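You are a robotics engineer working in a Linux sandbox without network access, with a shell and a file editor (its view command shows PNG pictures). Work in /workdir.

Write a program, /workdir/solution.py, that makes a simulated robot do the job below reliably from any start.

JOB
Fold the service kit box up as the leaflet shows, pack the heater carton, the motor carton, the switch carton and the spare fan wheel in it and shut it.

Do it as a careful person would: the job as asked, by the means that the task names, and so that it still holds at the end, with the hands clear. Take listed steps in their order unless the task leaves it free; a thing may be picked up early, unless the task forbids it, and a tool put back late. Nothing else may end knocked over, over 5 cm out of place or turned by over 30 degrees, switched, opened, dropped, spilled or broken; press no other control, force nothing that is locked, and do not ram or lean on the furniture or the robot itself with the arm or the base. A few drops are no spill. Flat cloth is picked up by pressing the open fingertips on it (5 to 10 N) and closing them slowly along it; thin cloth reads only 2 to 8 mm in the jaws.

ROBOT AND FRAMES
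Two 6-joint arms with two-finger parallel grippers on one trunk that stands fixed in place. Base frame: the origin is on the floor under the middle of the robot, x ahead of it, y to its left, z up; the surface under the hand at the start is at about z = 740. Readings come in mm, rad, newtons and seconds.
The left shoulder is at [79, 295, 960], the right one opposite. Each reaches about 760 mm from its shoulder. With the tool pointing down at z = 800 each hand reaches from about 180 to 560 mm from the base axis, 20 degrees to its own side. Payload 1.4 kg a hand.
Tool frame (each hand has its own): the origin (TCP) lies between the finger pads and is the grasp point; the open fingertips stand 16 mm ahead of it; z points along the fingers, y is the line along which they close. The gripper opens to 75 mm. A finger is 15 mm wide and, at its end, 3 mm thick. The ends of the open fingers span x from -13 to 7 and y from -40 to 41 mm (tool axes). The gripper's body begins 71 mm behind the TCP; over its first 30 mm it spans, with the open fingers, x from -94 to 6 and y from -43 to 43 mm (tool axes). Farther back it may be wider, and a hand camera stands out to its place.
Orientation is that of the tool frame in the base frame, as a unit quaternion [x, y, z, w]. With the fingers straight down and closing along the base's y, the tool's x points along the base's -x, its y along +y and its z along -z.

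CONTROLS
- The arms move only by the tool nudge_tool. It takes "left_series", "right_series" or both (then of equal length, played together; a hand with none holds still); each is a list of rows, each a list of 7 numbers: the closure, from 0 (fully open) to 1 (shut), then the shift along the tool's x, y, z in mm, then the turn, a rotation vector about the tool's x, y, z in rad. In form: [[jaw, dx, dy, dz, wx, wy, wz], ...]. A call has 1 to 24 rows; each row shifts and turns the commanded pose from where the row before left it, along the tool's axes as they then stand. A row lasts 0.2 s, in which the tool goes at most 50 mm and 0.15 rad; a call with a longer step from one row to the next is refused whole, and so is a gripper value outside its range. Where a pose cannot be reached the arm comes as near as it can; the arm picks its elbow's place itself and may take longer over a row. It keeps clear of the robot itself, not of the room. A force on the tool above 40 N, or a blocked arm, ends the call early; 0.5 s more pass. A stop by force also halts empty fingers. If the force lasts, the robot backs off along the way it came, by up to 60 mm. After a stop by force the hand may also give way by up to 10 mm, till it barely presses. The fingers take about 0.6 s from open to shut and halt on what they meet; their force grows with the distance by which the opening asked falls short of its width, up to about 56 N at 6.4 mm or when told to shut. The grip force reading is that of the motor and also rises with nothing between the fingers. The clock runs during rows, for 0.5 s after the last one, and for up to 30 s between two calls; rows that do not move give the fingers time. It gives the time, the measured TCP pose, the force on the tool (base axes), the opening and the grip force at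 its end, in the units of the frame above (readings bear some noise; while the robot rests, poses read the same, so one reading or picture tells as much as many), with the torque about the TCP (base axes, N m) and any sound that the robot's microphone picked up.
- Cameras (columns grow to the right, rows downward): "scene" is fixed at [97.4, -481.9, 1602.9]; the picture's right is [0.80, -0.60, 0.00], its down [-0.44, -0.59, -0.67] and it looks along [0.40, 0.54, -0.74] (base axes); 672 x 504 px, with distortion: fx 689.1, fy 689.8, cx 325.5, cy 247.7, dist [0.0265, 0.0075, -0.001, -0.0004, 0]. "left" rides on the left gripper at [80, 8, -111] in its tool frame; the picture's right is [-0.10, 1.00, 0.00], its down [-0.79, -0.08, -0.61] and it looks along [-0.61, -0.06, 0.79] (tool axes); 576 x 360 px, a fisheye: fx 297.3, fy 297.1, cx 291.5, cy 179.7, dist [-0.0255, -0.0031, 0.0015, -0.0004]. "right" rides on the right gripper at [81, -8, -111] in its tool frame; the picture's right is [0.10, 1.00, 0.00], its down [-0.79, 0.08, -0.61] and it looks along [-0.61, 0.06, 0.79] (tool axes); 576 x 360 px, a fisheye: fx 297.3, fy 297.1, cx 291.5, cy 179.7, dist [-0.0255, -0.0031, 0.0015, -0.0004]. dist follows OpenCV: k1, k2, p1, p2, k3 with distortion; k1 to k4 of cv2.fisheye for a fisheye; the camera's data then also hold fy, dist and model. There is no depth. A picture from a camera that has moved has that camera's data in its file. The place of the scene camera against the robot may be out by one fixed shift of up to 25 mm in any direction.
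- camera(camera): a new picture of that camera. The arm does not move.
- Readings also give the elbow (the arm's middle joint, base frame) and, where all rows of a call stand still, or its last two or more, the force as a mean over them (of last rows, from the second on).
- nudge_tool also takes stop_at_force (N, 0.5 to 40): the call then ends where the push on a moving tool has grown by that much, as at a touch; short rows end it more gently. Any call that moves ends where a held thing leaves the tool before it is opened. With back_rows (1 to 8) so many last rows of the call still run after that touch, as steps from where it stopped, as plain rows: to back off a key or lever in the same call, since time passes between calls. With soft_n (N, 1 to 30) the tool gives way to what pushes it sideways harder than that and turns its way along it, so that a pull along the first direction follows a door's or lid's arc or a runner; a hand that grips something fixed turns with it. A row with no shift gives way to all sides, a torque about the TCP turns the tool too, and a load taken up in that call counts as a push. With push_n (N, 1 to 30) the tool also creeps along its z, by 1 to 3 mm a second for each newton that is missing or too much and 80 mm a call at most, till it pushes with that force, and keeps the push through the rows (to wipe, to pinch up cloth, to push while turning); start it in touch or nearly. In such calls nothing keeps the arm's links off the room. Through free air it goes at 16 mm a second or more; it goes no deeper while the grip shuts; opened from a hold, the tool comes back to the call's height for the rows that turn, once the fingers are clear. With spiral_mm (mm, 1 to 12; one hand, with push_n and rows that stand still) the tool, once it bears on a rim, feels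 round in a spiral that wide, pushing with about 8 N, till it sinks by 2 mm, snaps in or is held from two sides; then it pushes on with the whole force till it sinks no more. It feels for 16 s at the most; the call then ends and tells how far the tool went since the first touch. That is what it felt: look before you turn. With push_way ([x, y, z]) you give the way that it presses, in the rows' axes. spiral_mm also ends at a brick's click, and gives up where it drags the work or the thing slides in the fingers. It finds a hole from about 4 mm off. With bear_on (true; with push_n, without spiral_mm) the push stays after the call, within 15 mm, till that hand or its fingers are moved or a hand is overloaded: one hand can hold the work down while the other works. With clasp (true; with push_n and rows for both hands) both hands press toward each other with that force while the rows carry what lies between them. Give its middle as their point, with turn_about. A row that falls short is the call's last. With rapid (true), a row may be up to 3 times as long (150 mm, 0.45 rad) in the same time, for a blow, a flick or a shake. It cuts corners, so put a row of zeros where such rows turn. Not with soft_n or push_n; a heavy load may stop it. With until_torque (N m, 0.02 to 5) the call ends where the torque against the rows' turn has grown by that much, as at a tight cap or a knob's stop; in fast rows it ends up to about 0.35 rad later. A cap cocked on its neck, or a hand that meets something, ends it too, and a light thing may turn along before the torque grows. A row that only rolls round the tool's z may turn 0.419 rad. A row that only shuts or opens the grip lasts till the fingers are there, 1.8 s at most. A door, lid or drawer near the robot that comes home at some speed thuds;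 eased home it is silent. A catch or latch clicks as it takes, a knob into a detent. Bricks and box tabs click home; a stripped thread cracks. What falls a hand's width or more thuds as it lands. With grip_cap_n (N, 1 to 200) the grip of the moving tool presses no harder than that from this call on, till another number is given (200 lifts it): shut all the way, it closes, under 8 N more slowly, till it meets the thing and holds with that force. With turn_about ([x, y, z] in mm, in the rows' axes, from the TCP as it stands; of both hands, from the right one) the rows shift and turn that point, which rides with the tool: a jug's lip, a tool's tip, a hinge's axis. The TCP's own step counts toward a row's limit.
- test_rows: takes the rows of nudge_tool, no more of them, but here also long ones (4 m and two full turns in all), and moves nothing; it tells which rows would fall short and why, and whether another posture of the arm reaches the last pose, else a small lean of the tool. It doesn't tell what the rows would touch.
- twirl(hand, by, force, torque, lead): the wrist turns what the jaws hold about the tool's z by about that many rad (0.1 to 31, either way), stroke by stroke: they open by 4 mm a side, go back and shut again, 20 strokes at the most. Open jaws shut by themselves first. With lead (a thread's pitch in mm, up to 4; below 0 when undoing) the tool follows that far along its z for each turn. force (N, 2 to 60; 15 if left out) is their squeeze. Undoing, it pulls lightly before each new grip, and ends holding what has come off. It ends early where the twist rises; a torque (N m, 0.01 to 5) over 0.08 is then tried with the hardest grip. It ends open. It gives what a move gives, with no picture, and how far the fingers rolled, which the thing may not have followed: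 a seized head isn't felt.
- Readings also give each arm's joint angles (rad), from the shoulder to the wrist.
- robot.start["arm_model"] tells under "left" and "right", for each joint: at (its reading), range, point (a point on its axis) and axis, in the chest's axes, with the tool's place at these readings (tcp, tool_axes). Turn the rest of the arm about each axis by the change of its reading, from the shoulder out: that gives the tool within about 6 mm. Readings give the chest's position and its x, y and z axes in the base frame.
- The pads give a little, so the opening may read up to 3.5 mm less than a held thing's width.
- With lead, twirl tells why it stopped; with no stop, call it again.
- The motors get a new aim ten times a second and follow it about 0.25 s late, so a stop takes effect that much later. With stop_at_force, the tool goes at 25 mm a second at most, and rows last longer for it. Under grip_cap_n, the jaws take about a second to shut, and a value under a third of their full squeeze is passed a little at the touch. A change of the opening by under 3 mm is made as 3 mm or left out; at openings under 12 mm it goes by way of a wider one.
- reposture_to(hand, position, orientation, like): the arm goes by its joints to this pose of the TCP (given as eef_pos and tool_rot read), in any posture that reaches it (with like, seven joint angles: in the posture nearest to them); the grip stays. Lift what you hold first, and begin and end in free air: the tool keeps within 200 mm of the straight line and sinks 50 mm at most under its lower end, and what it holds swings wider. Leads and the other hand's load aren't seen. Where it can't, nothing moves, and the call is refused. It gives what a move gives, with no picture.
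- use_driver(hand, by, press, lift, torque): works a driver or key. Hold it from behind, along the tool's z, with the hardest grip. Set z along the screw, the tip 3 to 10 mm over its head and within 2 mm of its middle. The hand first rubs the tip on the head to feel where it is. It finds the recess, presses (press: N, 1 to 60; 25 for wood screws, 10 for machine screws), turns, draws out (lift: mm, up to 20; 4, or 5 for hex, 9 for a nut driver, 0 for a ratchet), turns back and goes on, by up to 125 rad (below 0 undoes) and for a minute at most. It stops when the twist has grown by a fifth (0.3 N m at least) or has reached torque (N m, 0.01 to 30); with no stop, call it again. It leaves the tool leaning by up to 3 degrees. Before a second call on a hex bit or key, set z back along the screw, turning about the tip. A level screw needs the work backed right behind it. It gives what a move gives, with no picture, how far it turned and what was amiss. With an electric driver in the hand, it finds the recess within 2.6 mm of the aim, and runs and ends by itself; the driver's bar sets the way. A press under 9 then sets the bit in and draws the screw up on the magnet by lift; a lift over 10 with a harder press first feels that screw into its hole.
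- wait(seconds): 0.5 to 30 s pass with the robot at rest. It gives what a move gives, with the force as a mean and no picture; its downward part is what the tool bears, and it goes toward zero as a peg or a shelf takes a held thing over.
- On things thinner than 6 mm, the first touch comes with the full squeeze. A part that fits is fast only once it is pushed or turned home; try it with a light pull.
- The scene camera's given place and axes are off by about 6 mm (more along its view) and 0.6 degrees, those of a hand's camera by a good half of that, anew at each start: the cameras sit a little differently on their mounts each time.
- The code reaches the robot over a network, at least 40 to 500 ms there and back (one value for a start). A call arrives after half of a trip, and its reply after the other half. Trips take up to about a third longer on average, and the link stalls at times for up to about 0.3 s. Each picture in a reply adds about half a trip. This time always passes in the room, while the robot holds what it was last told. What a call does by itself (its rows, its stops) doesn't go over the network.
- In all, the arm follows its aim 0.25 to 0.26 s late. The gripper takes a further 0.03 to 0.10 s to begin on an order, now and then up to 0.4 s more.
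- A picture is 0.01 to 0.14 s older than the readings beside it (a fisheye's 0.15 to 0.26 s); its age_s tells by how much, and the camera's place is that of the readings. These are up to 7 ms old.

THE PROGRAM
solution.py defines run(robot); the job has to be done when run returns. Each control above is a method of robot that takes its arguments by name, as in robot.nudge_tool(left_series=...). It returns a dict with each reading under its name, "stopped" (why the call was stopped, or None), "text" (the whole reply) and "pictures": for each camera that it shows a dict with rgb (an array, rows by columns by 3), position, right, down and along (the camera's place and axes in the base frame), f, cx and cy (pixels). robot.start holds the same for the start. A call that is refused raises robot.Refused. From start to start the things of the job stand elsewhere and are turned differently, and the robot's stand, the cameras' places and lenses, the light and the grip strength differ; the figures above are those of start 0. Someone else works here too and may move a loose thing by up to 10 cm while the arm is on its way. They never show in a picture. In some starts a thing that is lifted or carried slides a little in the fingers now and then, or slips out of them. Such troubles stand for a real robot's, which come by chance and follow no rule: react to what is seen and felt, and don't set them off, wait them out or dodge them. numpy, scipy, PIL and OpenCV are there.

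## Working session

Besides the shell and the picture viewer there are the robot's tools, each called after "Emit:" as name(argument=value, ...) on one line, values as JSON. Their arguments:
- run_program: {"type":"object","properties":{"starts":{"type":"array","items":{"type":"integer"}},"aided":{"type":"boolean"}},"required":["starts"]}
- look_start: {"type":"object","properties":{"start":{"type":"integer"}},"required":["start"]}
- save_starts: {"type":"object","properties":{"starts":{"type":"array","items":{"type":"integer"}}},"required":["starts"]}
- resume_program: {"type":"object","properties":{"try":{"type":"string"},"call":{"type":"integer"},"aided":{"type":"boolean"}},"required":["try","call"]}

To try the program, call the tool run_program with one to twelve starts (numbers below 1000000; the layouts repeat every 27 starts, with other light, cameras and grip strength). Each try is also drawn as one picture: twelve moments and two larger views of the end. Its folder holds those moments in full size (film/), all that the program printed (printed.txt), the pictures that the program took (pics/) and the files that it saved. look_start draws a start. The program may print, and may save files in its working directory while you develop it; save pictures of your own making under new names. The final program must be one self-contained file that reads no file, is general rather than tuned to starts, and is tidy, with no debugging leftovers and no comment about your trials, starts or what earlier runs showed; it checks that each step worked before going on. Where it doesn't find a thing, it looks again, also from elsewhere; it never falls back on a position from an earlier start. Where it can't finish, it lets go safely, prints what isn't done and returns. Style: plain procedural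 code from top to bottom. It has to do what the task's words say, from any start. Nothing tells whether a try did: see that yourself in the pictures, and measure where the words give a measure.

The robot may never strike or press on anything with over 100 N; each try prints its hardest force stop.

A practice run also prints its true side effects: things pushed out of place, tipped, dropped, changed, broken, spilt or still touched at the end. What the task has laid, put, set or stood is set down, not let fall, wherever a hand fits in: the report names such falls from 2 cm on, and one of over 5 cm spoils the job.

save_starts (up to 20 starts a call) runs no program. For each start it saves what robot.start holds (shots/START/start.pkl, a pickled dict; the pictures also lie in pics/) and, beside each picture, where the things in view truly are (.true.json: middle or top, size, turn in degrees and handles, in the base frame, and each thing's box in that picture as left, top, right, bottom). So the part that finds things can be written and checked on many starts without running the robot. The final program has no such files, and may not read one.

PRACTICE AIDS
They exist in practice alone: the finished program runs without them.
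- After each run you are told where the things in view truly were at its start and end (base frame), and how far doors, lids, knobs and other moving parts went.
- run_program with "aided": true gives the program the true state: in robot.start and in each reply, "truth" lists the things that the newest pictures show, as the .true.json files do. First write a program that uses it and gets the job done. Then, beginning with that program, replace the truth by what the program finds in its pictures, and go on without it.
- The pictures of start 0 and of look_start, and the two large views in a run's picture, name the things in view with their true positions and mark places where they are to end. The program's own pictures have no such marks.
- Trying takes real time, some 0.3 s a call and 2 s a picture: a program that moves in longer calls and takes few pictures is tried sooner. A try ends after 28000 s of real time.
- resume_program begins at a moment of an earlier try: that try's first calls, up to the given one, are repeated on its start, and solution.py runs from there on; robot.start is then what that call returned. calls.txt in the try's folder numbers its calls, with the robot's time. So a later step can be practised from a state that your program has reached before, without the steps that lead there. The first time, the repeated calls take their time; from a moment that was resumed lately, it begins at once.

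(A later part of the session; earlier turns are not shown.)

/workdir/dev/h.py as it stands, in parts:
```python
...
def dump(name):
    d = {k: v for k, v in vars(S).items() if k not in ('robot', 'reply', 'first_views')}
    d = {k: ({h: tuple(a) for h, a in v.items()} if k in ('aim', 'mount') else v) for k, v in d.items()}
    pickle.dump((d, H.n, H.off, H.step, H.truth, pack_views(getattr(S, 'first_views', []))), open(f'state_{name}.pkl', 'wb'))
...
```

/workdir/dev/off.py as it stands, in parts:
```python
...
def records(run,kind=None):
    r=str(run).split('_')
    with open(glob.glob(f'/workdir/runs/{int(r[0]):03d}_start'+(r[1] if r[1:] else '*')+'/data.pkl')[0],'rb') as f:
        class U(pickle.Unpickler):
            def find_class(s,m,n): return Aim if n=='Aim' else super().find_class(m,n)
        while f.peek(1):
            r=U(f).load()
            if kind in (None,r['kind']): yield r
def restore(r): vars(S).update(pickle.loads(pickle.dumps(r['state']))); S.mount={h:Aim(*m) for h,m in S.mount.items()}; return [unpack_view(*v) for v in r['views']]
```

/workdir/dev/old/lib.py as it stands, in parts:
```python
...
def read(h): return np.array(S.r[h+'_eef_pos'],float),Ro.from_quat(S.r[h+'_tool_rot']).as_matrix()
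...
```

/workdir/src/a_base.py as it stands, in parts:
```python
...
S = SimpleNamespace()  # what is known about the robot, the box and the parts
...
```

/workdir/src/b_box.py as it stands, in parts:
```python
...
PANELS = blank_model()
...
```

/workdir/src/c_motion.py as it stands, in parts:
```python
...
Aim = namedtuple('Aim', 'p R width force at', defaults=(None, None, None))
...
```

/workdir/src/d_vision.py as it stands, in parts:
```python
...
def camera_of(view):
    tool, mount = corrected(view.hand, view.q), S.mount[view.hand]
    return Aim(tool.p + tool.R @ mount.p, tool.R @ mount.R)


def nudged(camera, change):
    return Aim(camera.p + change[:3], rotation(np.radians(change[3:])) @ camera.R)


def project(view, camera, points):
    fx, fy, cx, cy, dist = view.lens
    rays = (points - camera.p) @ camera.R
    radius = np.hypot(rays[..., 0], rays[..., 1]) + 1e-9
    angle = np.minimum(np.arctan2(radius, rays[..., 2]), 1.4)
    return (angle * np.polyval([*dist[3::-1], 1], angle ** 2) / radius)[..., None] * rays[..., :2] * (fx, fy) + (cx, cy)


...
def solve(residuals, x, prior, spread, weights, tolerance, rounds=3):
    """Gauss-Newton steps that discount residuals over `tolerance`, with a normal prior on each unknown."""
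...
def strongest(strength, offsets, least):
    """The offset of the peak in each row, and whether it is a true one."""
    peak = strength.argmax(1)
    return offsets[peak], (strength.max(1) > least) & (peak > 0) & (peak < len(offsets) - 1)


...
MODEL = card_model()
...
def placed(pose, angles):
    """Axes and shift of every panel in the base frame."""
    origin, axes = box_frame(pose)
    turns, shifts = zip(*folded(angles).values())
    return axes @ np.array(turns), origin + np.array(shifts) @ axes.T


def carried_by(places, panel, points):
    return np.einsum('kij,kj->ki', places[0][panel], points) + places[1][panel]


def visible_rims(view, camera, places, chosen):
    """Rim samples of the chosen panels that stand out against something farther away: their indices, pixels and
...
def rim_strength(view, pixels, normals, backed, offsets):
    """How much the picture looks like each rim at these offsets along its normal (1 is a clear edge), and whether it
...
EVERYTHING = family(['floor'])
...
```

```bash
cd /workdir; cat src/e_fold.py; cat src/g_run.py
```

```text
# ---------------------------------------------------------------- trying, checking and trying again

def withdraw(hand):
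    """Let go of whatever the hand holds or presses and go home."""
    if S.carried and S.carried[0] == hand:
        set_down(hand)
    if np.linalg.norm(S.aim[hand].p - home(hand).p) > 1:
        here = actual(hand)._replace(width=opening(hand) + 20 * (opening(hand) > 2))
        away = clear_of(here, 60, 30)
        go(hand, [here, here, away if freedom(hand, away) > 0 else clear_of(here, 50)], step=12)
        go_home(hand)


def back_off():
    for hand in 2 * sorted(HANDS, key=lambda hand: -actual(hand).p[2]):
        try:
            withdraw(hand)
        except Trouble as trouble:
            print(f'The {hand} hand is hindered: {trouble}')


def insist(task, done, act, tries=4, anyway=False):
    """Act until the task is seen to be done, and with `anyway` at least once. `act` is told how often it was tried."""
    for tried in range(tries):
        if not anyway and done():
            return
        try:
            act(tried)
            anyway = False
        except Trouble as trouble:
            print(f'Could not {task} this time: {trouble}')
            back_off()
            if S.calibrated:
                review(PANELS)
    if not done():
        raise GiveUp(task)


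def fold_to(name, least, how, wanted=0):
    """Work on a panel until it stays at `least`; one try is made in any case if it falls short of `wanted`."""
    insist(f'fold the {name}', lambda: S.angles[name] >= least, lambda tried: how(name, tried),
           anyway=S.angles[name] < wanted)


# ---------------------------------------------------------------- holding the blank down and moving it

def hold_aim(hand, spot, shape, press=None, lift=0):
    p = in_box([*spot, CARD], np.eye(3)).p
    R = pointing(hand, p, *shape)
    return Aim(p + UP * (lift + 4 * np.hypot(*R[:2, 2])), R, 0, press and press * unit(.2 * R[:, 2] - UP))


def swept(option):
    aims = [clear_of(aim) for aim in option.aims] + [aim for aim in option.aims if aim.force is not None]
    return np.vstack([arm_balls(option.hand, *command(option.hand, aim)) for aim in aims])


def with_hold(options, spots, skip=0):
    """Choose one of the options, and press the blank down with the other hand where it is not in the way."""
    lying = [name for name, (R, _) in folded(S.angles).items() if R[2, 2] > cos(12)]
    shapes = list(itertools.product((10, 25, 40), (-40, -20, 0, 20, 40), (0, -55, 55, -105, 105)))
    holds, pairs = {}, []
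    for hand in {other(work.hand) for work in options[:30]}:
        found = ranked(((hand, [hold_aim(hand, spot, shape, lift=75), hold_aim(hand, spot, shape, 20)],
                         (shape[0] + abs(shape[1])) / 900 + rank / 200, (spot, shape))
                        for rank, spot in enumerate(spots) for shape in shapes), lying, gap=8)
        holds[hand] = [(hold, swept(hold._replace(aims=hold.aims[1:]))) for hold in found]
    for work in options[:30]:
        balls, scored = swept(work), []
        for hold, held in holds[other(work.hand)]:
            gap = min(70, apart(balls, held))
            score = min(work.score, hold.score, (gap - 15) / 100) + .2 * (work.score + hold.score + gap / 300)
            scored.append((score, hold, work))
        pairs += sorted(scored, key=lambda pair: -pair[0])[:1]
    pairs.sort(key=lambda pair: -pair[0])
    playable = list(itertools.islice((pair[1:] for pair in pairs[:15] if passable(*pair[1:])), skip + 1))
    if not playable:
        raise Trouble('the two arms do not get there together')
    hold, work = playable[-1]
    travel(hold.hand, hold.aims[0])
    go(hold.hand, [hold_aim(hold.hand, *hold.shape, lift=12)])
    go(hold.hand, [hold_aim(hold.hand, *hold.shape), hold.aims[1]], step=5)
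    return work


def finish(hand, unsure=()):
    """Take the working hand and then the holding hand away, and see how the box stands."""
    go_home(hand)
    holder = other(hand)
    if S.aim[holder].force is not None:
        go(holder, [clear_of(S.aim[holder]), clear_of(S.aim[holder], 75)], step=15)
    review(unsure)


def upright(name, lean, flip):
    """Fingers down and closing across the hinge of a panel, leaning along that hinge."""
    return turn(PANELS[name].out, lean) @ frame(-UP, flip * hinge_axis(name))


def on_hinge(name, offset):
    return PANELS[name].hinge + offset * abs(hinge_axis(name))


def wall_aim(pose, angle, name, offset, R, width, lift=0):
    """Fingers astride a side; they go deeper while it is still free to lean out and slip from them."""
    p = on_hinge(name, offset) + 30 * cos(angle) * PANELS[name].out + UP * (lift + (30 if S.latched else 18))
    return in_box(p, R, width, pose=pose)


def offset_to(goal):
    return np.r_[goal[:2] - S.pose[:2], wrap(goal[2] - S.pose[2])]


def shift_box(goal, tried):
    """Take the box by a standing side and slide it to the goal, or as far toward it as the arm allows."""
    walls = [name for name in SIDES if S.angles[name] > 45]
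    shapes = [(name, offset, upright(name, lean, flip), abs(lean) / 300) for name in walls
              for offset in (-20, 20) for lean in (-20, 0, 20) for flip in (1, -1)]

    def plan(share, name, *grip):
        start = wall_aim(S.pose, S.angles[name], name, *grip, 32 if S.latched else 54)
        end = wall_aim(S.pose + share * offset_to(goal), 90, name, *grip, 30)
        return [clear_of(start, back=65), start, end, clear_of(end, back=65)]

    _, hand, aims, (share, *grip) = choose(ranked(
        (hand, plan(share, *shape[:3]), shape[3] + (1 - share) / 2, (share, *shape[:3]))
        for hand in HANDS for shape in shapes for share in (1, .6, .3)), tried // 2)
    travel(hand, aims[0])
    look(hand)
    aims, way = plan(share, *grip), share * offset_to(goal)
    go(hand, aims[:2], step=12)
    set_jaws(hand, 0, grip_cap_n=200)
    if not 1 < opening(hand) < 8:
        raise Trouble('the side is not between the fingers')
    go(hand, [wall_aim(S.pose + way * k, 90, *grip, 0, 3) for k in np.linspace(0, 1, 5)[1:]], step=12, spin=.08)
    trace(hand, [aims[2]._replace(width=0)] * 2, step=12)
    S.pose = S.pose + way
    set_jaws(hand, 30)
    go(hand, aims[3:], step=12)
    finish(hand, walls)


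def work_pose(heading):
    """Where both arms reach the box well: lengthwise in front of the robot and all on the table."""
    return np.array([S.work_x, S.mirror * 45., -S.mirror * heading])


def centre_box(heading, tolerance=18):
    goal = work_pose(heading)
    insist('bring the box in front of the robot', lambda: abs(offset_to(goal) * (1, 1, 3)).max() < tolerance,
           lambda tried: shift_box(goal, tried), 6)


# ---------------------------------------------------------------- raising a panel from the table

def scoop_aim(name, offset, R, inside, tilt, span, press=0, lift=0, width=None, share=0):
    """One fingertip on the card, `inside` from the crease, the other `span` farther out; tilted about the first."""
    out, T = PANELS[name].out, turn(hinge_axis(name), tilt)
    inner = on_hinge(name, offset) + UP * (CARD / 2 + lift + 6 * abs(R[2, 0])) - out * inside
    R = T @ R
    force = press * unit(.45 * R[:, 2] * (tilt > 10) - UP) if press else None
    return in_box(inner + T @ out * span / 2, R, span if width is None else width, force, inner + T @ out * span * share)


def scoop_options(name, offsets, hands, tilts=(48, 42, 36)):
    length, candidates = PANELS[name].length, []
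    for hand, offset, lean, flip, tilt in itertools.product(hands, offsets, range(-30, 31, 6), (1, -1), tilts):
        shape = name, offset, upright(name, lean, flip)
        aims = [scoop_aim(*shape, 10, 0, length + 17, lift=70), scoop_aim(*shape, 0, -3, length, 20),
                scoop_aim(*shape, 0, tilt, length, 16)]
        candidates.append((hand, aims, abs(lean) / 400 + (48 - tilt) / 120, (shape, tilt)))
    return ranked(candidates, [name], depth=41, gap=6)


def ratchet(option, goal, strokes=8):
    """Pinch a panel between its crease and its edge and tilt it up, stroke by stroke, until it stays at `goal`."""
    hand, (shape, tilt) = option.hand, option.shape
    name, length = shape[0], PANELS[shape[0]].length

    def aim(*place, **more):
        return scoop_aim(*shape, *place, **more)

    travel(hand, option.aims[0])
    look(hand)
    go(hand, [aim(10, 0, length + 17, lift=20)], step=15)
    for _ in range(strokes):
        angle = max(0, S.angles[name])
        if angle >= goal:
            break
        span = length * cos(angle + 3) + CARD * sin(angle)
        go(hand, [aim(8, -3, span + 17, lift=8), aim(8, -3, span + 17), aim(8, -3, span + 17, 20, share=.35)], step=5)
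        if angle < 10:
            width = length - 6
            go(hand, [aim(8 - 2 * k, -3, length + 8 - 2 * k, 20, width=length + 9 - 3 * k, share=.35)
                      for k in range(5)], step=2, grip_cap_n=200)
        else:
            width = 0
            go(hand, [aim(2, -3, span + 2, 19, width=0, share=.2)] * 6, step=4, grip_cap_n=15)
            span = opening(hand)
        go(hand, [aim(0, angle, span, press, width=width) for angle, press in ((6, 20), (.55 * tilt, 19), (tilt, 16))],
           step=4, spin=.045)
        span = opening(hand)
        wide = min(length + 17, span + 45)
        go(hand, [aim(0, tilt - 20, span, 8, width=width), aim(0, tilt - 20, span, 2, width=span + 4),
                  aim(5, tilt - 22, wide, lift=6), aim(8, 0, wide, lift=14)], step=8, spin=.07)
        S.angles[name] = angle + 12
        look(hand, [name])
    go(hand, [clear_of(S.aim[hand], 65)], step=15)
    finish(hand, [name])


# ---------------------------------------------------------------- pushing a raised panel over

def crease_torque(name, angle):
    """What it takes to bend a crease that far, in N mm."""
    length = np.ptp(PANELS[name].outline @ hinge_axis(name)[:2])
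    return 2.3 * length * np.radians(min(angle, .35 * angle + 10.4))


def push_aim(name, angles, spot, R, push=0, gap=0, fingers=SHUT_FINGERS):
    """Shut fingers against the outer face of a panel, with their tips at the blank's point `spot`."""
    axes, shift = folded(bent(angles))[name]
    points = np.array([*spot[:2], 0]) + fingers @ R.T @ axes
    points = points[outside(points[:, :2], PANELS[name].outline) < .5]
    touch = points[points[:, 2].argmax()]
    return in_box(shift + axes @ [*spot[:2], -touch[2] - gap], R, 0, axes[:, 2] * push if push else None,
                  shift + axes @ [*touch[:2], 0])


def one_finger(R, direction):
    """The shut fingers' surface without the back of the finger that lies toward `direction`."""
    keep = SHUT_FINGERS[:, 1] * (R[:, 1] @ direction) < 0
    return SHUT_FINGERS * np.c_[np.ones(len(keep)), keep, np.ones(len(keep))]


def push_shapes(spot, facing, weight):
    """Ways for either hand to point down at a spot: hand, tool axes, penalty. Tool x should lie toward `facing`."""
    p = in_box(spot, np.eye(3)).p
    for hand, lean, side, roll in itertools.product(HANDS, (0, 12, 24), (-15, 0, 15), (0, -50, 50, -100, 100)):
        R = to_box(Aim(p, pointing(hand, p, lean, side, roll))).R
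        yield hand, R, (lean + abs(side)) / 200 + weight * (1 - R[:, 0] @ facing)


def push(plan, shapes, spots, tried, unsure, steady=False, **clearance):
    """Hold the blank at one of `spots` and play a plan, which gives the ways in, along and out for a shape."""
    def outline(shape):
        way_in, arc, way_out = plan(*shape)
        return [way_in[0], arc[0], arc[len(arc) * 5 // 9], arc[-1], way_out[0]]

    options = ranked(((hand, outline(shape), penalty, shape) for hand, shape, penalty in shapes), **clearance)
    _, hand, aims, shape = with_hold(options, spots, tried)
    travel(hand, aims[0])
    look(hand)
    way_in, arc, way_out = plan(*shape)
    go(hand, way_in, step=12)
    lead = 0
    for first in range(0, len(arc), 2):
        lead = follow(hand, arc[first:first + 2], lead * steady, step=8, spin=.08)
    follow(hand, arc[-1:], lead * steady, step=8)
    go(hand, way_out, step=12)
    finish(hand, unsure)


def crease_side(name, tried):
    """Push a side far over, so that it springs back to nearly upright."""
    panel, far = PANELS[name], 132
    radius = panel.length - 16

    def plan(offset, R):
        def aim(angle, *load):
            return push_aim(name, {name: angle}, on_hinge(name, offset) + panel.out * radius, R, *load)

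        start = S.angles[name]
        arc = [aim(angle, .6 * crease_torque(name, angle) / np.interp(angle, [90, 115], [panel.length, radius])
                   * min(1, (angle - start) / (.35 * angle + 10.4)))
               for angle in np.linspace(start, far, int((far - start) / 12) + 2)]
        press = aim(150, 1)._replace(force=box_frame()[1] @ (-4.5 * panel.out - 22 * UP))
        way_out = [press] * 6 + [aim(132, 4), aim(110, 1.5, 2), aim(88, 0, 12), clear_of(aim(88, 0, 12), 60)]
        return [clear_of(aim(start, 0, 12), 70), aim(start, 0, 12)], arc, way_out

    shapes = [(hand, (offset, R), penalty) for offset in (-35, 0, 35)
              for hand, R, penalty in push_shapes(on_hinge(name, offset), -panel.out, .1)]
    across = -panel.out[0]
    spots = [(45 * across, 0), (45 * across, 45), (45 * across, -45), (30 * across, 93), (30 * across, -93)]
    push(plan, shapes, spots, tried, [name], steady=True)


def nudge_side(name, tried):
    """Stand a side upright again after the work on its ears has let it sag."""
    spot = on_hinge(name, -35) + PANELS[name].out * 32

    def plan(R):
        start, end = (push_aim(name, {name: angle}, spot, R, 0, 12) for angle in (S.angles[name], 78))
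        return [clear_of(start, 70), start], [push_aim(name, {name: 92}, spot, R, 3)], [end, clear_of(end, 70)]

    shapes = [(hand, (R,), penalty) for hand, R, penalty in push_shapes(spot, UP, 0)]
    push(plan, shapes, [(0, 25), (-30, 25), (30, 25), (0, 60), (0, 93)], 0, [name])


def fold_ear(name, tried, far=145):
    """Swing an ear round, well past the right angle."""
    panel = PANELS[name]
    side = panel.parent

    def plan(R):
        def aim(angle, *load):
            give = np.interp(angle, [0, 30, 90, 150], [0, 6, 0, -6]) * (S.angles['front'] < 60)
            return push_aim(name, {name: angle, side: S.angles[side] + give}, panel.hinge + panel.out * 42, R, *load)

        start = S.angles[name]
        arc = [aim(angle, crease_torque(name, angle) / 42) for angle in np.linspace(start, far, int((far - start) / 15) + 2)]
        way_out = [aim(far - 25), aim(far - 50, 0, 2), aim(80, 0, 8)]
        return [clear_of(aim(start, 0, 10), 75), aim(start, 0, 10)], arc, way_out + [clear_of(way_out[-1], 70)]

    corner = np.sign(panel.hinge) * (86.5, 65.5, 0)
    shapes = [(hand, (R,), penalty) for hand, R, penalty in push_shapes(corner, -np.sign(corner) * (.2, 1, 0), .15)]
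    away = -panel.out[1]
    spots = [(0, 35 * away), (45, 35 * away), (-45, 35 * away), (0, 0)]
    if away > 0 or S.angles['front'] < 20:
        spots.insert(0, (0, 93 * away))
    push(plan, shapes, spots, tried, [name, side])


def iron_wing(name, tried):
    """Lay a wing flat on the lid, so that it springs back to just over upright and slips into the tray."""
    panel, far = PANELS[name], 178
    axis = hinge_axis(name)

    def plan(offset, side, roll, most):
        start = S.angles[name]

        def aim(angle, load=0, gap=0, back=0):
            lean = np.interp(angle, [70, 110, 150], [-5, most / 3, most] if abs(roll) < 50 else [10, .6 * most, most])
            R = turn(axis, lean) @ turn(panel.out, side) @ turn(UP, roll) @ frame(-UP, panel.out)
            radius = np.interp(angle, [70, 150, 178], [15, 17, 23])
            force = (crease_torque(name, angle) / np.interp(angle, [140, 165], [panel.length, radius])
                     * min(1, (angle - start) / (.4 * angle + 8.4)))
            return push_aim(name, {name: angle, 'back': back, 'lid': 0}, on_hinge(name, offset) + panel.out * radius,
                            R, force * load, gap)

        first, last = aim(start, 0, 12, S.angles['back']), aim(95, 0, 14, 8)
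        return ([clear_of(first, 65), first, aim(start, back=S.angles['back'] / 2), aim(start)],
                [aim(angle, 1) for angle in np.linspace(start, far, 9)],
                [aim(155, .5), aim(135, .3, 1), aim(115, .1, 4), last, clear_of(last, 60)])

    rolls = [(roll, most, abs(roll) / 300 + (32 - most) / 150) for roll in (-30, 0, 30) for most in (32, 24)]
    rolls += [(roll, most, .03 + (50 - most) / 150) for roll in (-105, -90, 90, 105) for most in (50, 44)]
    shapes = [(S.lid_hand, (offset, side, roll, most), abs(side) / 200 + penalty)
              for offset in (0, 14) for side in (-20, -10, 0, 10, 20) for roll, most, penalty in rolls]
    push(plan, shapes, TRAY_SPOTS, tried, [name, 'flap'], ignore=(name, 'lid'), gap=5)


TRAY_SPOTS = [(0, -35), (-40, -35), (40, -35)]


# ---------------------------------------------------------------- the front wall

ROLL_X = 58  # where along the wall the fingers work, so that the gripper's body comes to lie over the other tab


# Angles of the front wall, its top strip and the inner wall; the fingertip's reach along the inner wall; the tilt of
# the hand; its force inward and downward; and how far outside the front wall the other fingertip is, once it is open.
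RAISE_WAY = ((15, 7, 43, 29, 45, 1.4, -.7), (35, 10, 50, 24, 45, 2.9, .3), (55, 11, 52, 22, 45, 3.4, 1.8),
             (68, 11, 52, 24, 45, 2.6, 2.7, 8))
OVER_WAY = ((83, 9, 48, 37, 45, 3, 1.7, 0), (84, 11, 64, 37, 33, 2.2, 2.5, 0), (85, 12, 80, 36, 20, 1.4, 4.5, 0))
PRESS_WAY = ((86, 10, 92, 36, 12, 1, 8, 1), (87, 10, 98, 36, 8, 0, 14, 1), (88, 10, 104, 36, 4, 0, 20, 2),
             (89, 12, 111, 37, 0, 0, 23, 2), (89, 14, 118, 37, 0, 0, 26, 2))


def roll_aim(R0, front, top, inner, reach, tilt, inward=0, down=0, gap=None):
    T, width = turn(EX, tilt), 0
    p = to_box(push_aim('inner', {'front': front, 'top': top, 'inner': inner}, (ROLL_X, -125 - reach), T @ R0,
                        fingers=SHUT_FINGERS if gap is None else one_finger(R0, -EY))).p
    if gap is not None:
        normal = np.array([0, sin(front), cos(front)])
        width = ((p - PANELS['front'].hinge) @ normal + CARD / 2 + gap) / (T @ EY @ normal)
    return in_box(p - T @ EY * width / 2, T @ R0, width, inward * EY - down * UP, p)


def tip_inner_wall(hand, R0, lead, shift):
    """Press the inner wall down over the ears. They bar its way unless the front wall is just short of upright."""
    def aim(way):
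        aim = roll_aim(R0, *way)
        return aim._replace(p=aim.p + box_frame()[1] @ EY * shift)

    lead = trace(hand, [aim(way) for way in OVER_WAY for _ in range(2)], lead, step=6, spin=.08)
    for way in PRESS_WAY:
        lead = follow(hand, [aim(way)] * 4, lead * (1, 1, 0), step=4, spin=.06)
        if actual(hand).p[2] < TABLE + 34:
            return True
    return False


def heel_aim(lean, height, width, press=0):
    """Fingers astride the doubled wall, leaning so far that the heel of the gripper bears on its top."""
    R, p = upright('inner', lean, -1), np.array([ROLL_X, -65, height])
    return in_box(p, R, width, -UP * press if press else None, p + R @ [-90, 0, -87])


def roll_front_wall(tried):
    """Stand the front wall up, roll its inner half over the ears and press until the tabs click into the slots."""
    hand, R0 = other(S.lid_hand), upright('inner', 16, -1)

    def plan():
        front, top, inner = (S.angles[name] for name in ('front', 'top', 'inner'))
        touch = roll_aim(R0, front, top, inner, np.interp(front, [0, 40], [34, 22]), 45)
        start = in_box(to_box(touch).p - 18 * EY, to_box(touch).R, 0)
        return [clear_of(start, 60), start, touch] + [roll_aim(R0, *way) for way in RAISE_WAY if way[0] > front + 8]

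    outline = plan()[:2] + [roll_aim(R0, *way) for way in (RAISE_WAY[2], OVER_WAY[0], PRESS_WAY[-1])]
    with_hold([Option(.2, hand, outline + [heel_aim(27, 17, 13, 27)], None)],
              [(0, 25), (0, 10), (-30, 25), (30, 25), (-30, 45), (0, 45)])
    travel(hand, outline[0])
    look(hand)
    go(hand, plan()[:2], step=8)
    lead = trace(hand, plan()[2:], gain=.7, step=6, spin=.08, grip_cap_n=200)
    S.angles.update(front=50, top=12, inner=40)  # where the wall springs back to if it does not lock
    if not any(tip_inner_wall(hand, R0, lead / 2, shift) for shift in (0, -3.5, 3.5, -7)):
        raise Trouble('the inner wall does not give way')
    go(hand, [roll_aim(R0, 90, 25, 133, 38, 0, 0, 6, 1)._replace(width=0)] * 7, step=4, spin=.06)
    if not 5 < opening(hand) < 20:
        raise Trouble('the inner wall did not come down')
    go(hand, [heel_aim(16, 22, 13)] * 3 + [heel_aim(27, 22, 13)] * 3, step=4, spin=.06)
    S.clicked = False
    for press in (14, 26):
        go(hand, [heel_aim(27, 17, 13, press)] * 5, step=4, spin=.06)
    extra = 2
    for _ in range(10):
        go(hand, [heel_aim(27, 17, 8, 27)] * 5, step=4, spin=.06)
        go(hand, [heel_aim(27, 17, 13, 27)] * 5, step=4, spin=.06)
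        extra -= S.clicked
        if not extra:
            break
    S.latched = S.clicked
    go(hand, [heel_aim(27, 23, 13), heel_aim(27, 23, 30), clear_of(heel_aim(27, 23, 30), 60, 20)], step=8)
    S.angles.update(LOCKED if S.latched else {})
    finish(hand, ['front', 'inner'] + SIDES + FRONT_EARS)


# ---------------------------------------------------------------- the back wall

def tip_aim(offset, R0, angle, width, press=0):
    """The fingers round the front wall of the tray, which is tipped by `angle` about the back wall's crease."""
    T, crease = turn(EX, -angle), on_hinge('back', offset)
    return in_box(crease + T @ [0, -134.5, 24], T @ R0, width, -UP * press if press else None, crease)


def crease_back_wall(tried):
    """Fold the back wall by tipping the tray up onto it and down again, with the table holding the lid."""
    shapes = [(offset, upright('inner', lean, flip), abs(lean) / 500)
              for offset in (0, -45, 45) for lean in range(-32, 33, 8) for flip in (1, -1)]
    candidates = [(S.lid_hand, [clear_of(tip_aim(offset, R0, 0, 36), back=60), tip_aim(offset, R0, 0, 36),
                                tip_aim(offset, R0, 45, 9, 8), tip_aim(offset, R0, 88, 9, 8)],
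                   penalty + abs(offset) / 1000, (offset, R0)) for offset, R0, penalty in shapes]
    _, hand, aims, grip = choose(ranked(candidates, ['front', 'top', 'inner'] + FRONT_EARS, gap=6), tried)
    travel(hand, aims[0])
    look(hand)
    go(hand, [tip_aim(*grip, 0, 36)], step=12)
    set_jaws(hand, 0, 6, grip_cap_n=22)
    if not 5 < opening(hand) < 16:
        raise Trouble('the front wall is not between the fingers')
    go(hand, [tip_aim(*grip, angle, 0, min(8, angle / 4)) for angle in (*range(11, 89, 11), 88)], step=12, spin=.09)
    go(hand, [tip_aim(*grip, angle, 0, 3) for angle in (*range(77, -1, -11), 0)], step=12, spin=.09)
    go(hand, [tip_aim(*grip, 0, width) for width in (0, 20, 36)] + [clear_of(tip_aim(*grip, 0, 36), back=60)], step=12)
    S.angles['back'] = 35
    finish(hand, ['back'])


def flatten_lid(tried):
    """Press the lid down onto the table again, where its wings and its flap can be pinched up."""
    def plan(R):
        def aim(back, press=0, lift=0):
            axes, shift = folded(bent({'back': back, 'lid': 0}))['lid']
            return in_box(shift + axes @ [0, 140, CARD + lift], R, 0, -axes[:, 2] * press if press else None)

        start = S.angles['back']
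        arc = [aim(start * k, press) for k, press in ((.7, 2), (.4, 4), (.1, 6), (0, 14))]
        return [clear_of(aim(start, 0, 15), 70), aim(start, 0, 15)], arc, [aim(0), clear_of(aim(0), 80)]

    shapes = [(hand, (R,), penalty) for hand, R, penalty in push_shapes(np.array([0, 140, 0]), UP, 0)
              if hand == S.lid_hand]
    push(plan, shapes, TRAY_SPOTS, tried, ['back'], ignore=('lid', 'back'), gap=8)


# ---------------------------------------------------------------- the job

FOLDING, SHUTTING = 81, 89  # how far the lid is turned from straight ahead for the tray, and for the work on the lid


def begin(robot):
    S.robot, S.reply, S.carried, S.clicked, S.latched = robot, robot.start, None, False, False
    S.errors = {hand: np.zeros(9) for hand in HANDS}
    S.sent = {hand: reading(hand) for hand in HANDS}
    S.aim = {hand: Aim(*reading(hand), 75) for hand in HANDS}
    S.jaws = dict.fromkeys(HANDS, 0.)
    S.mount = {hand: given_mount(hand) for hand in HANDS}
    S.pose, S.mirror, S.angles = np.array([450., 0, -90]), 1, dict.fromkeys(PANELS, 0.)
    S.parts, S.sizes = {}, {name: part.size for name, part in PARTS.items()}


def raise_side(name, tried):
    ratchet(choose(scoop_options(name, (0, -35, 35), HANDS), tried), 60)


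def raise_inner_wall(name, tried):
    ratchet(choose(scoop_options(name, (0, -15, 15), HANDS, (42, 36)), tried), 24)


def raise_lid_panel(name, tried):
    offsets = (0, -35, 35) if name == 'flap' else (0, 14)
    ratchet(with_hold(scoop_options(name, offsets, [S.lid_hand]), TRAY_SPOTS, tried), 58)


def raise_first_side():
    """The first side is the handle by which the blank is brought to the working place."""
    scores = [max([-1] + [option.score for option in scoop_options(name, (0, -35, 35), HANDS)]) for name in SIDES]
    fold_to(SIDES[np.argmax(scores)], 52, raise_side)
    centre_box(FOLDING)


def fold_sides():
    fold_to('inner', 20, raise_inner_wall)  # later the ears would be in the gripper's way
    for name in SIDES:
        fold_to(name, 52, raise_side)
    centre_box(FOLDING, 25)
    for name in SIDES:
        fold_to(name, 69, crease_side, wanted=90)


def fold_ears():
    for name in BACK_EARS + FRONT_EARS:
        fold_to(name, 70, fold_ear)
    for name in SIDES:
        fold_to(name, 68, nudge_side, wanted=74)


def fold_front_wall():
    insist('lock the front wall', lambda: S.latched, roll_front_wall)
    centre_box(SHUTTING, 12)
    for name in BACK_EARS:
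        fold_to(name, 83, lambda name, tried: fold_ear(name, tried, 172), wanted=88)


def fold_back_wall():
    insist('fold the back wall', lambda: S.angles['back'] > 20, crease_back_wall)
    insist('lay the lid flat', lambda: S.angles['back'] < 9, flatten_lid)
    centre_box(SHUTTING, 12)


def fold_wings_and_flap():
    for name in WINGS + ['flap']:
        fold_to(name, 52, raise_lid_panel)
    centre_box(SHUTTING, 15)
    for name in WINGS:
        fold_to(name, 90, iron_wing)
    fold_to('flap', 46, raise_lid_panel)


def pack_parts():
    for name in PARTS:
        handle(f'pack the {name}', name, in_tray, pack)


def shut_box():
    centre_box(SHUTTING, 25)
    insist('shut the lid', is_shut, shut_lid, 5)


STEPS = (('find the blank and the parts', survey), ('clear the table round the blank', clear_table),
         ('raise the first side', raise_first_side), ('fold the sides', fold_sides), ('fold the ears', fold_ears),
         ('fold the front wall', fold_front_wall), ('fold the back wall', fold_back_wall),
         ('fold the wings and the flap', fold_wings_and_flap), ('pack the parts', pack_parts), ('shut the box', shut_box))


def run(robot):
    begin(robot)
    for index, (_, step) in enumerate(STEPS):
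        try:
            step()
        except (Trouble, GiveUp) as reason:
            back_off()
            print(f'Stopped ({reason}). Not done: ' + ', '.join(task for task, _ in STEPS[index:]) + '.')
            return
    print('The box is folded, packed and shut.')
```

```bash
cd /workdir; grep -E "CAL|fit |blank" runs/101_start8/log.txt | cut -c1-200; echo; grep -E "CAL" runs/101_start0/log.txt runs/101_start25/log.txt runs/097_start7/log.txt | cut -c1-220; grep SEE runs/101_start8/log.txt | cut -c1-170 | head -60
```

```text
##### step 0 find the blank and the parts (call 0) t=0
=== measure the blank try 0 (call 0, step 0)
   fit left 199 415,190,115
   fit left 103 409,200,114
   fit right 157 382,176,122
   fit right -43 268,32,22
   blank 415,190,115
   fit left 160 416,185,114
   fit left 146 404,206,113
   fit left 142 421,185,115
   fit left 97 403,190,114
   fit left 190 419,177,114
   fit right 182 435,184,118
   fit right 74 436,191,117
   fit right 147 427,185,119
   fit right 93 449,185,117
   fit right 138 374,164,121
   CAL [425.2 185.7 116.4] off [ 1.2 -1.3] 116.0 -1,-4,9,-39,10,9/-11,-3,2 10,10,3,-22,34,-18/-6,-7,0
##### step 1 clear the table round the blank (call 66) t=88

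runs/101_start0/log.txt:   CAL [ 468.1  148.6 -108.4] off [1.1 1.6] -108.0 -3,-3,4,3,-12,10/3,3,-2 -5,0,8,22,-26,16/12,5,0
runs/101_start25/log.txt:   CAL [ 520.3   35.6 -155.9] off [ 1.3 -0.4] -156.0 -2,-2,5,-45,-10,10/-15,3,1 -2,1,5,-23,-9,41/-6,3,2
runs/097_start7/log.txt:   CAL [469.  105.  -74.4] off [1. 2.] -75.0 -6,3,3,15,-16,-35/8,0,0 -1,5,7,0,-15,-6/4,3,4
   SEE#66 review:845<survey 419,183,116 NW=4 FS=-4 err [-6.1, -2.3, 0.5]  BAD
   SEE#126 review:845<finish 419,184,116  err [-5.9, -1.3, 0.5]  BAD
   SEE#150 review:845<finish 419,184,116  err [-5.7, -1.6, 0.5]  BAD
   SEE#154 look:836<ratchet 426,185,116  err [1.2, -0.2, 0.3] 
   SEE#161 look:836<ratchet 426,187,115 front=4 top=-3 inner=-2 FS=25 err [2.7, 2.8, 0.5] FS=25/16
   SEE#167 look:836<ratchet 427,190,114 FS=35 err [2.7, 3.0, 0.3] 
   SEE#173 look:836<ratchet 427,190,113 FS=70 err [3.7, 2.4, -0.0] 
   SEE#181 review:845<finish 418,186,113 front=-1 top=-0 inner=1 NBE=0 NW=5 FS=69 err [-5.2, -2.1, 0.2] NW=5/0 BAD
   SEE#185 look:836<shift_box 425,188,113 NS=-0 NW=0 err [1.8, 0.2, 0.1] 
   SEE#199 review:845<finish 388,-43,81 FS=72 err [-5.6, -1.0, 0.0]  BAD
   SEE#203 look:836<ratchet 383,-43,82 front=3 FS=77 FFE=-6 FBE=2 err [-10.4, -0.9, 0.5] FS=77/67 FFE=-6/0 BAD
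   SEE#210 look:836<ratchet 371,-48,84 inner=12 err [-22.6, -5.8, 2.8] FS=77/67 FFE=-5/0 BAD
   SEE#216 look:836<ratchet 369,-52,82 top=-5 inner=36 FFE=-9 err [-23.1, -3.6, 0.7] inner=36/18 FS=78/67 FFE=-9/0 BAD
   SEE#224 review:845<finish 387,-50,81 inner=14 FS=71 FFE=-2 FBE=-2 err [-5.5, -1.5, -0.1]  BAD
   SEE#229 look:836<ratchet 378,-50,82 top=0 inner=18 FFE=-7 FBE=1 err [-13.8, -1.9, 0.5] FFE=-7/0 BAD
   SEE#236 look:836<ratchet 369,-53,82 inner=36 err [-23.5, -2.3, 0.8] inner=36/27 FS=73/67 FFE=-10/0 BAD
   SEE#244 review:845<finish 386,-51,81 inner=19 FFE=-3 err [-5.9, -0.7, -0.1] inner=19/27 BAD
   SEE#250 look:836<ratchet 387,-53,82 top=3 inner=24 FS=85 err [-4.7, -2.2, 0.6] FS=85/67 BAD
   SEE#259 review:845<finish 386,-51,81 inner=17 FS=72 err [-6.1, -1.0, -0.1] inner=17/27 FS=72/67 BAD
   SEE#266 look:836<ratchet 376,-52,81 top=8 inner=21 FS=69 FFE=-8 err [-16.2, -2.0, 0.5] top=8/0 inner=21/27 FFE=-8/0 BAD
   SEE#273 look:836<ratchet 393,-69,55 inner=34 flap=-4 FW=-9 err [1.4, -15.5, -25.9] top=7/1 inner=34/28 FFE=-8/0 FW=-9/0 BAD
   SEE#281 review:845<fold_sides 386,-55,81 top=1 inner=26 flap=0 FFE=-3 FW=-1 err [-5.3, -1.7, -0.3]  BAD
   SEE#285 look:836<ratchet 390,-53,81 FFE=1 err [-0.8, 0.7, 0.5] 
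   SEE#292 look:836<ratchet 383,-58,82 NS=45 err [-9.9, -4.7, 1.1] NS=45/18 BAD
   SEE#298 look:836<ratchet 381,-60,83 NS=50 err [-12.1, -6.6, 0.7] NS=50/28 BAD
   SEE#304 look:836<ratchet 381,-61,83 NS=52 err [-11.3, -7.6, 0.8] NS=52/33 BAD
   SEE#310 look:836<ratchet 379,-59,84 NS=72 err [-11.7, -7.6, 0.6] NS=72/60 BAD
   SEE#318 review:845<finish 386,-52,83 NS=62 FFE=-2 err [-5.5, -0.3, -0.3]  BAD
   SEE#325 look:836<push 390,-54,83 FS=74 FBE=2 err [-1.4, -2.8, 0.5] FS=74/66
   SEE#344 review:845<finish 385,-52,83 NS=80 FS=71 FBE=-2 err [-5.7, -0.5, -0.2]  BAD
   SEE#351 look:836<push 389,-62,84 FBE=1 err [-1.7, -10.3, 0.6]  BAD
   SEE#370 review:845<finish 385,-53,83 FS=83 FBE=-2 err [-6.1, -1.3, -0.2]  BAD
   SEE#377 look:836<push 390,-52,83 NW=-0 err [-1.0, -0.7, -0.5] 
   SEE#397 review:845<finish 386,-51,83 NS=69 NBE=82 NW=4 err [-5.4, -1.1, -0.3]  BAD
   SEE#404 look:836<push 395,-52,83 back=3 lid=-4 NW=-1 err [4.1, -0.8, -0.1]  BAD
   SEE#424 review:845<finish 386,-51,83 NW=3 FS=70 FBE=82 err [-5.5, -1.0, -0.3]  BAD
   SEE#431 look:836<push 375,-52,86 inner=26 FS=74 FBE=90 err [-15.7, -1.9, 2.8] NFE=3/-2 FS=74/67 FBE=90/82 BAD
   SEE#451 review:845<finish 386,-51,83 inner=23 NS=63 NFE=83 FS=71 FFE=-3 FBE=85 err [-5.2, -0.4, -0.2]  BAD
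   SEE#458 look:836<push 384,-52,84 top=4 err [-7.0, -1.6, 1.3]  BAD
   SEE#478 review:845<finish 386,-51,83 FS=69 FFE=79 err [-4.7, -0.7, -0.3]  BAD
   SEE#485 look:836<push 391,-50,83 FFE=84 err [0.3, -0.2, 0.4] 
   SEE#500 review:845<finish 387,-51,83 NS=80 FFE=81 err [-4.4, -0.6, -0.2]  BAD
   SEE#507 look:836<push 391,-53,83 front=-4 back=-5 FS=74 FFE=85 FBE=88 err [-0.6, -2.5, 0.0] top=5/0 FS=74/67 FBE=88/82
   SEE#522 review:845<finish 386,-51,83 front=-0 back=-1 FS=83 FBE=85 err [-4.2, -0.2, -0.3]  BAD
   SEE#529 look:836<roll_front_wall 379,-55,83 FS=90 err [-11.7, -3.4, 0.3] FS=90/80 BAD
   SEE#580 review:845<finish 387,-52,83 front=83 top=18 inner=50 NFE=100 FS=85 FFE=102 err [-5.1, -0.4, -0.2] front=83/52 top=18/40 inner=50/70 NFE=100/81 FFE=102/81 BAD
   SEE#587 look:836<roll_front_wall 386,-69,83 back=2 lid=-4 NBE=76 FW=-6 err [-6.4, -16.5, -0.0] front=85/52 top=19/39 inner=51/70 NFE=100/81 NBE=76/82 NW=5/0 FFE=102/81
   SEE#621 review:845<fold_front_wall 388,-52,83 front=85 top=91 inner=36 NBE=81 FBE=80 FW=-3 err [-4.0, 0.1, -0.0] front=85/14 top=91/41 inner=36/71 NFE=102/79 FFE=102/8
   SEE#628 look:836<roll_front_wall 384,-52,83 front=93 back=-3 NS=82 err [-8.2, 0.1, -0.5] front=93/14 top=92/41 inner=37/71 NFE=102/79 FFE=102/81 BAD
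   SEE#650 review:845<fold_front_wall 428,-118,124 front=5 top=30 inner=64 back=12 NS=57 NFE=85 NBE=79 FFE=85 FBE=64 err [-5.8, -2.8, 0.2] front=5/-3 NFE=85/5 BAD
   SEE#655 review:845<fold_front_wall 428,-117,124 NFE=6 FFE=81 err [-6.0, -1.6, 0.3]  BAD
```

```bash
cd /workdir; cat dev/off.py dev/show.py dev/t_box.py
```

```text
import pickle,glob,sys,json,time
exec(''.join(open(f).read() for f in sorted(glob.glob('/workdir/src/[a-g]_*.py'))))
S.errors={h:np.zeros(9) for h in HANDS}; S.angles=dict.fromkeys(PANELS,0.); S.parts={}; S.sizes={n:p.size for n,p in PARTS.items()}; S.mirror=1; S.carried=None; S.latched=False; S.work_x=402.; S.lid_hand='right'; S.aim={h:home(h) for h in HANDS}; S.jaws=dict.fromkeys(HANDS,0.)
def I(v): return ','.join(str(int(round(x))) for x in v)
def things(k):
    T={}
    for c in ('scene','left','right'):
        t=json.load(open(f'/workdir/shots/{k}/pics/000_{c}.true.json')); T.update({x['name']:x for x in (t.get('things',t) if isinstance(t,dict) else t)})
    return T
def layout(k):
    T=things(k); b=T['service kit box']; S.pose=np.array([*b['centre'][:2],wrap(b['yaw']+90)]); S.mirror=-1 if sin(S.pose[2])>0 else 1; S.lid_hand='right' if S.mirror>0 else 'left'
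    S.parts={n:np.array([*T[n]['centre'][:2],TABLE,T[n]['yaw']]) for n in PARTS}; S.angles=dict.fromkeys(PANELS,0.)
def unpack_view(hand,q,n,lens,png):
    v=as_view(hand,q,dict(zip(('f','fy','cx','cy','dist'),lens),rgb=cv2.imdecode(png,1))); v.n=n; return v
def records(run,kind=None):
    r=str(run).split('_')
    with open(glob.glob(f'/workdir/runs/{int(r[0]):03d}_start'+(r[1] if r[1:] else '*')+'/data.pkl')[0],'rb') as f:
        class U(pickle.Unpickler):
            def find_class(s,m,n): return Aim if n=='Aim' else super().find_class(m,n)
        while f.peek(1):
            r=U(f).load()
            if kind in (None,r['kind']): yield r
def restore(r): vars(S).update(pickle.loads(pickle.dumps(r['state']))); S.mount={h:Aim(*m) for h,m in S.mount.items()}; return [unpack_view(*v) for v in r['views']]
# show.py RUN call[,call..] [scale] [draw] : recorded views (with the true box drawn if draw)
exec(open('/workdir/dev/off.py').read())
run=sys.argv[1]; calls=[int(x) for x in sys.argv[2].split(',')]; sc=float(sys.argv[3]) if len(sys.argv)>3 else 1; ims=[]; seen=set()
for r in records(run):
    if r['n'] in calls and (r['n'],r['views'][0][2]) not in seen:
        seen.add((r['n'],r['views'][0][2]))
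        for v,raw in zip(restore(r),r['views']):
            im=cv2.resize(cv2.imdecode(raw[4],1)[:,:,::-1],None,fx=sc,fy=sc,interpolation=cv2.INTER_CUBIC if sc>1 else cv2.INTER_AREA)
            if len(sys.argv)>4:
                pose,ang=(r['tpose'],{**S.angles,**r['tangles']}) if sys.argv[4]=='t' else fit_box([unpack_view(*x) for x in r['views']],S.pose,r.get('unsure',()))[:2]
                _,px,n,b=visible_rims(v,camera_of(v),placed(pose,ang),EVERYTHING)
                for p,k in zip(px,b): cv2.circle(im,tuple(int(x) for x in ((p+.5)*sc-.5)*4),3,(255,255,0) if k else (0,0,255),-1,16,2)
            cv2.putText(im,str(v.n),(4,16),0,.5,(0,255,255),1); ims.append(im)
c=min(len(ims),max(1,int(1750/ims[0].shape[1]))); ims+=[ims[0]*0]*(-len(ims)%c)
cv2.imwrite('/workdir/v/s.png',np.vstack([np.hstack(ims[i:i+c]) for i in range(0,len(ims),c)]))
# t_box.py RUN_start [filter] : replays the recorded looks
exec(open('/workdir/dev/off.py').read())
import os
exec(os.environ.get('PATCH',''))
E={'look':[], 'review':[]}; A={'look':[], 'review':[]}; bad=[]; t=time.time()
for run in sys.argv[1].split(','):
  for r in records(run,'box'):
    if r['tpose'] is None: continue
    views=restore(r); S.latched=bool(r['state'].get('latched')); kind='look' if len(views)==1 else 'review'
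    if kind=='review' and os.environ.get('K')=='look': last=r['tangles']; continue
    if 'ratchet' in r['where'] and r['unsure'] and kind=='look': S.angles[r['unsure'][0]]=last.get(r['unsure'][0],0)+12
    last=r['tangles']; S.parts={}; see_box(views,r['unsure']); d=np.r_[S.pose[:2]-r['tpose'][:2],wrap(S.pose[2]-r['tpose'][2])]; E[kind].append(d)
    for n in r['unsure']:
        if n in r['tangles']:
            e=S.angles[n]-r['tangles'][n]; A[kind].append(e)
            if abs(e)>8: bad.append(f"{run}#{r['n']}:{n}={S.angles[n]:.0f}/{r['tangles'][n]:.0f}")
    if abs(d).max()>7: bad.append(f"{run}#{r['n']}:{I(d)}")
for k in E:
    if E[k]: e=np.array(E[k]); print(k,len(e),'mean',e.mean(0).round(1),'rms',np.sqrt((e**2).mean(0)).round(2),'med',np.median(abs(e),0).round(2),'angle med',np.median(np.abs(A[k])).round(1),'p90',np.percentile(np.abs(A[k]),90).round(1))
print(*bad,f'{time.time()-t:.0f}s')
```

```bash
cd /workdir; python3 dev/show.py 101_8 203,210,216,292,431,458 1 t
```

```text
(no output)
```

View /workdir/v/s.png

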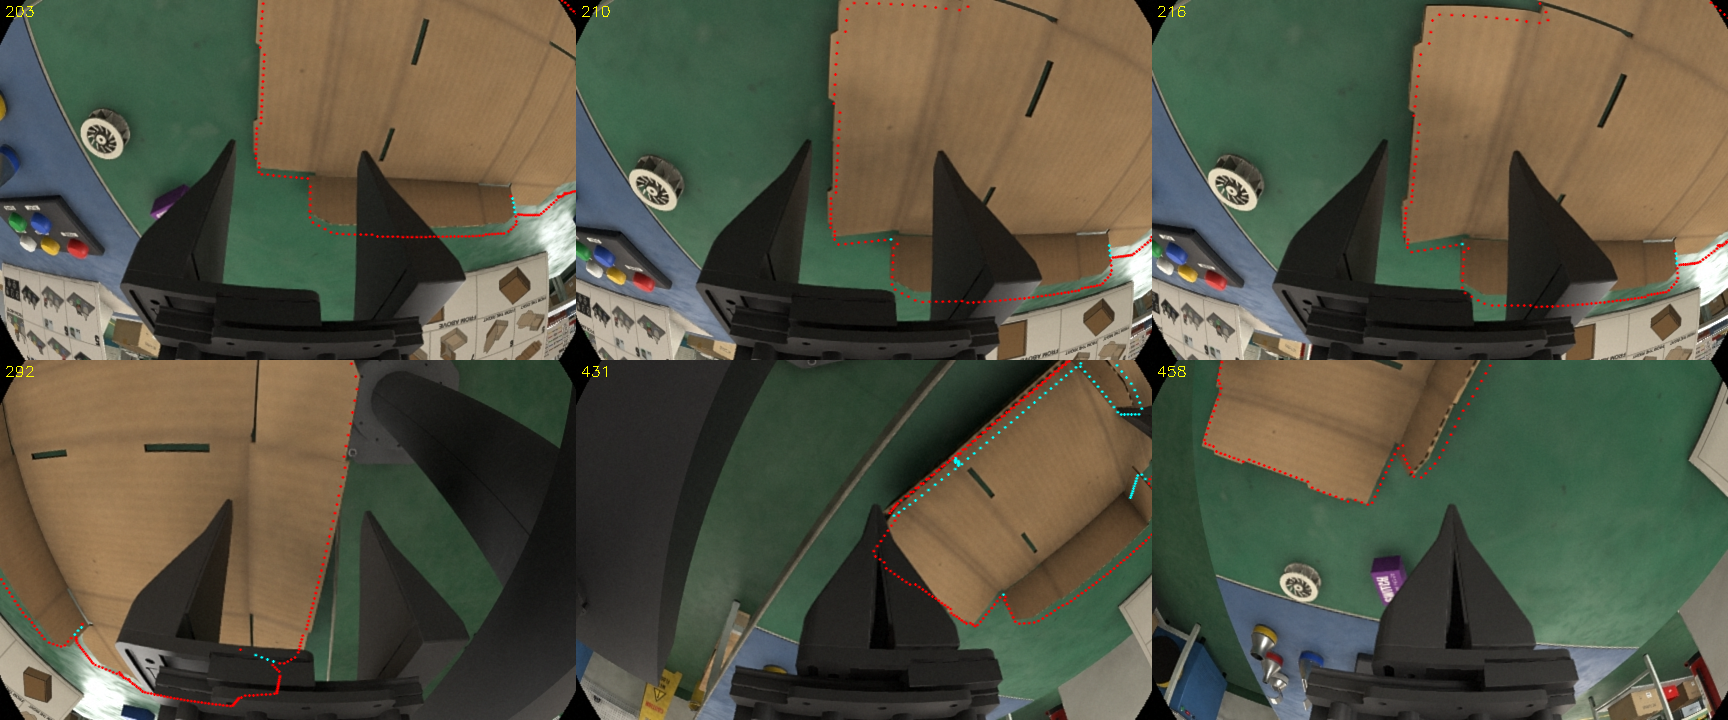

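```bash
cd /workdir; cat > dev/t_cal0.py <<'E'
# gather rim matches of all recorded looks against the true box
exec(open('/workdir/dev/off.py').read())
def matches(view,camera,pose,angles):
    places=placed(pose,angles); x=np.zeros(6)
    for reach in (20,12,6,3,2):
        cam=nudged(camera,x); offsets=np.linspace(-reach,reach,33+4*(reach>8)*reach)
        index,pixels,normals,backed=visible_rims(view,cam,places,EVERYTHING)
        offset,found=strongest(rim_strength(view,pixels,normals,backed,offsets)[0],offsets,.5); found&=~backed
        P=carried_by(places,MODEL.panel[index[found]],MODEL.point[index[found]]); T=(pixels+normals*offset[:,None])[found]; N=normals[found]
        f=lambda x:((project(view,nudged(camera,x),P)-T)*N).sum(1)
        if len(P)<15: return None
        x=solve(f,x,0*x,np.repeat([8.,2],3),.5,reach/3)
    r=f(x); k=abs(r)<1
    return P[k],T[k],N[k],x,k.mean()
out={}
for run in sys.argv[1].split(','):
    L=[]; first=None; recs=list(records(run)); box=[r for r in recs if r['kind']=='box' and r['tpose'] is not None]
    for r in recs:
        if r['kind']=='blank' and r['n']>25:
            views=restore(r); st=box[0]['state']; S.errors=st['errors']; S.mount={h:Aim(*m) for h,m in st['mount'].items()}; S.mirror=st['mirror']; pose,ang=box[0]['tpose'],dict.fromkeys(PANELS,0.)
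        elif r['kind']=='box' and r['tpose'] is not None:
            views=restore(r); pose,ang=r['tpose'],{**S.angles,**r['tangles']}
        else: continue
        for v in views:
            m=matches(v,camera_of(v),pose,ang)
            if m and m[4]>.7 and len(m[0])>25: L.append(dict(hand=v.hand,q=v.q,n=v.n,lens=v.lens,P=m[0],T=m[1],N=m[2],x=m[3],kind=r['kind'] if len(views)==1 else 'review',where=r['where']))
    out[run]=(L,S.errors,{h:tuple(m) for h,m in S.mount.items()}); print(run,len(L))
pickle.dump(out,open('/workdir/dev/cal_'+sys.argv[2]+'.pkl','wb'))
E
(python3 dev/t_cal0.py 101_8,101_25,97_7 a &  python3 dev/t_cal0.py 101_0 b; wait); ls runs | tail -14
```

```text
101_0 129
101_8 83
101_25 46
97_7 126
093_start5
094_start5
095_start5
096_start5
097_start0
097_start25
097_start7
097_start8
098_start0
099_start0
100_start25
101_start0
101_start25
101_start8
```

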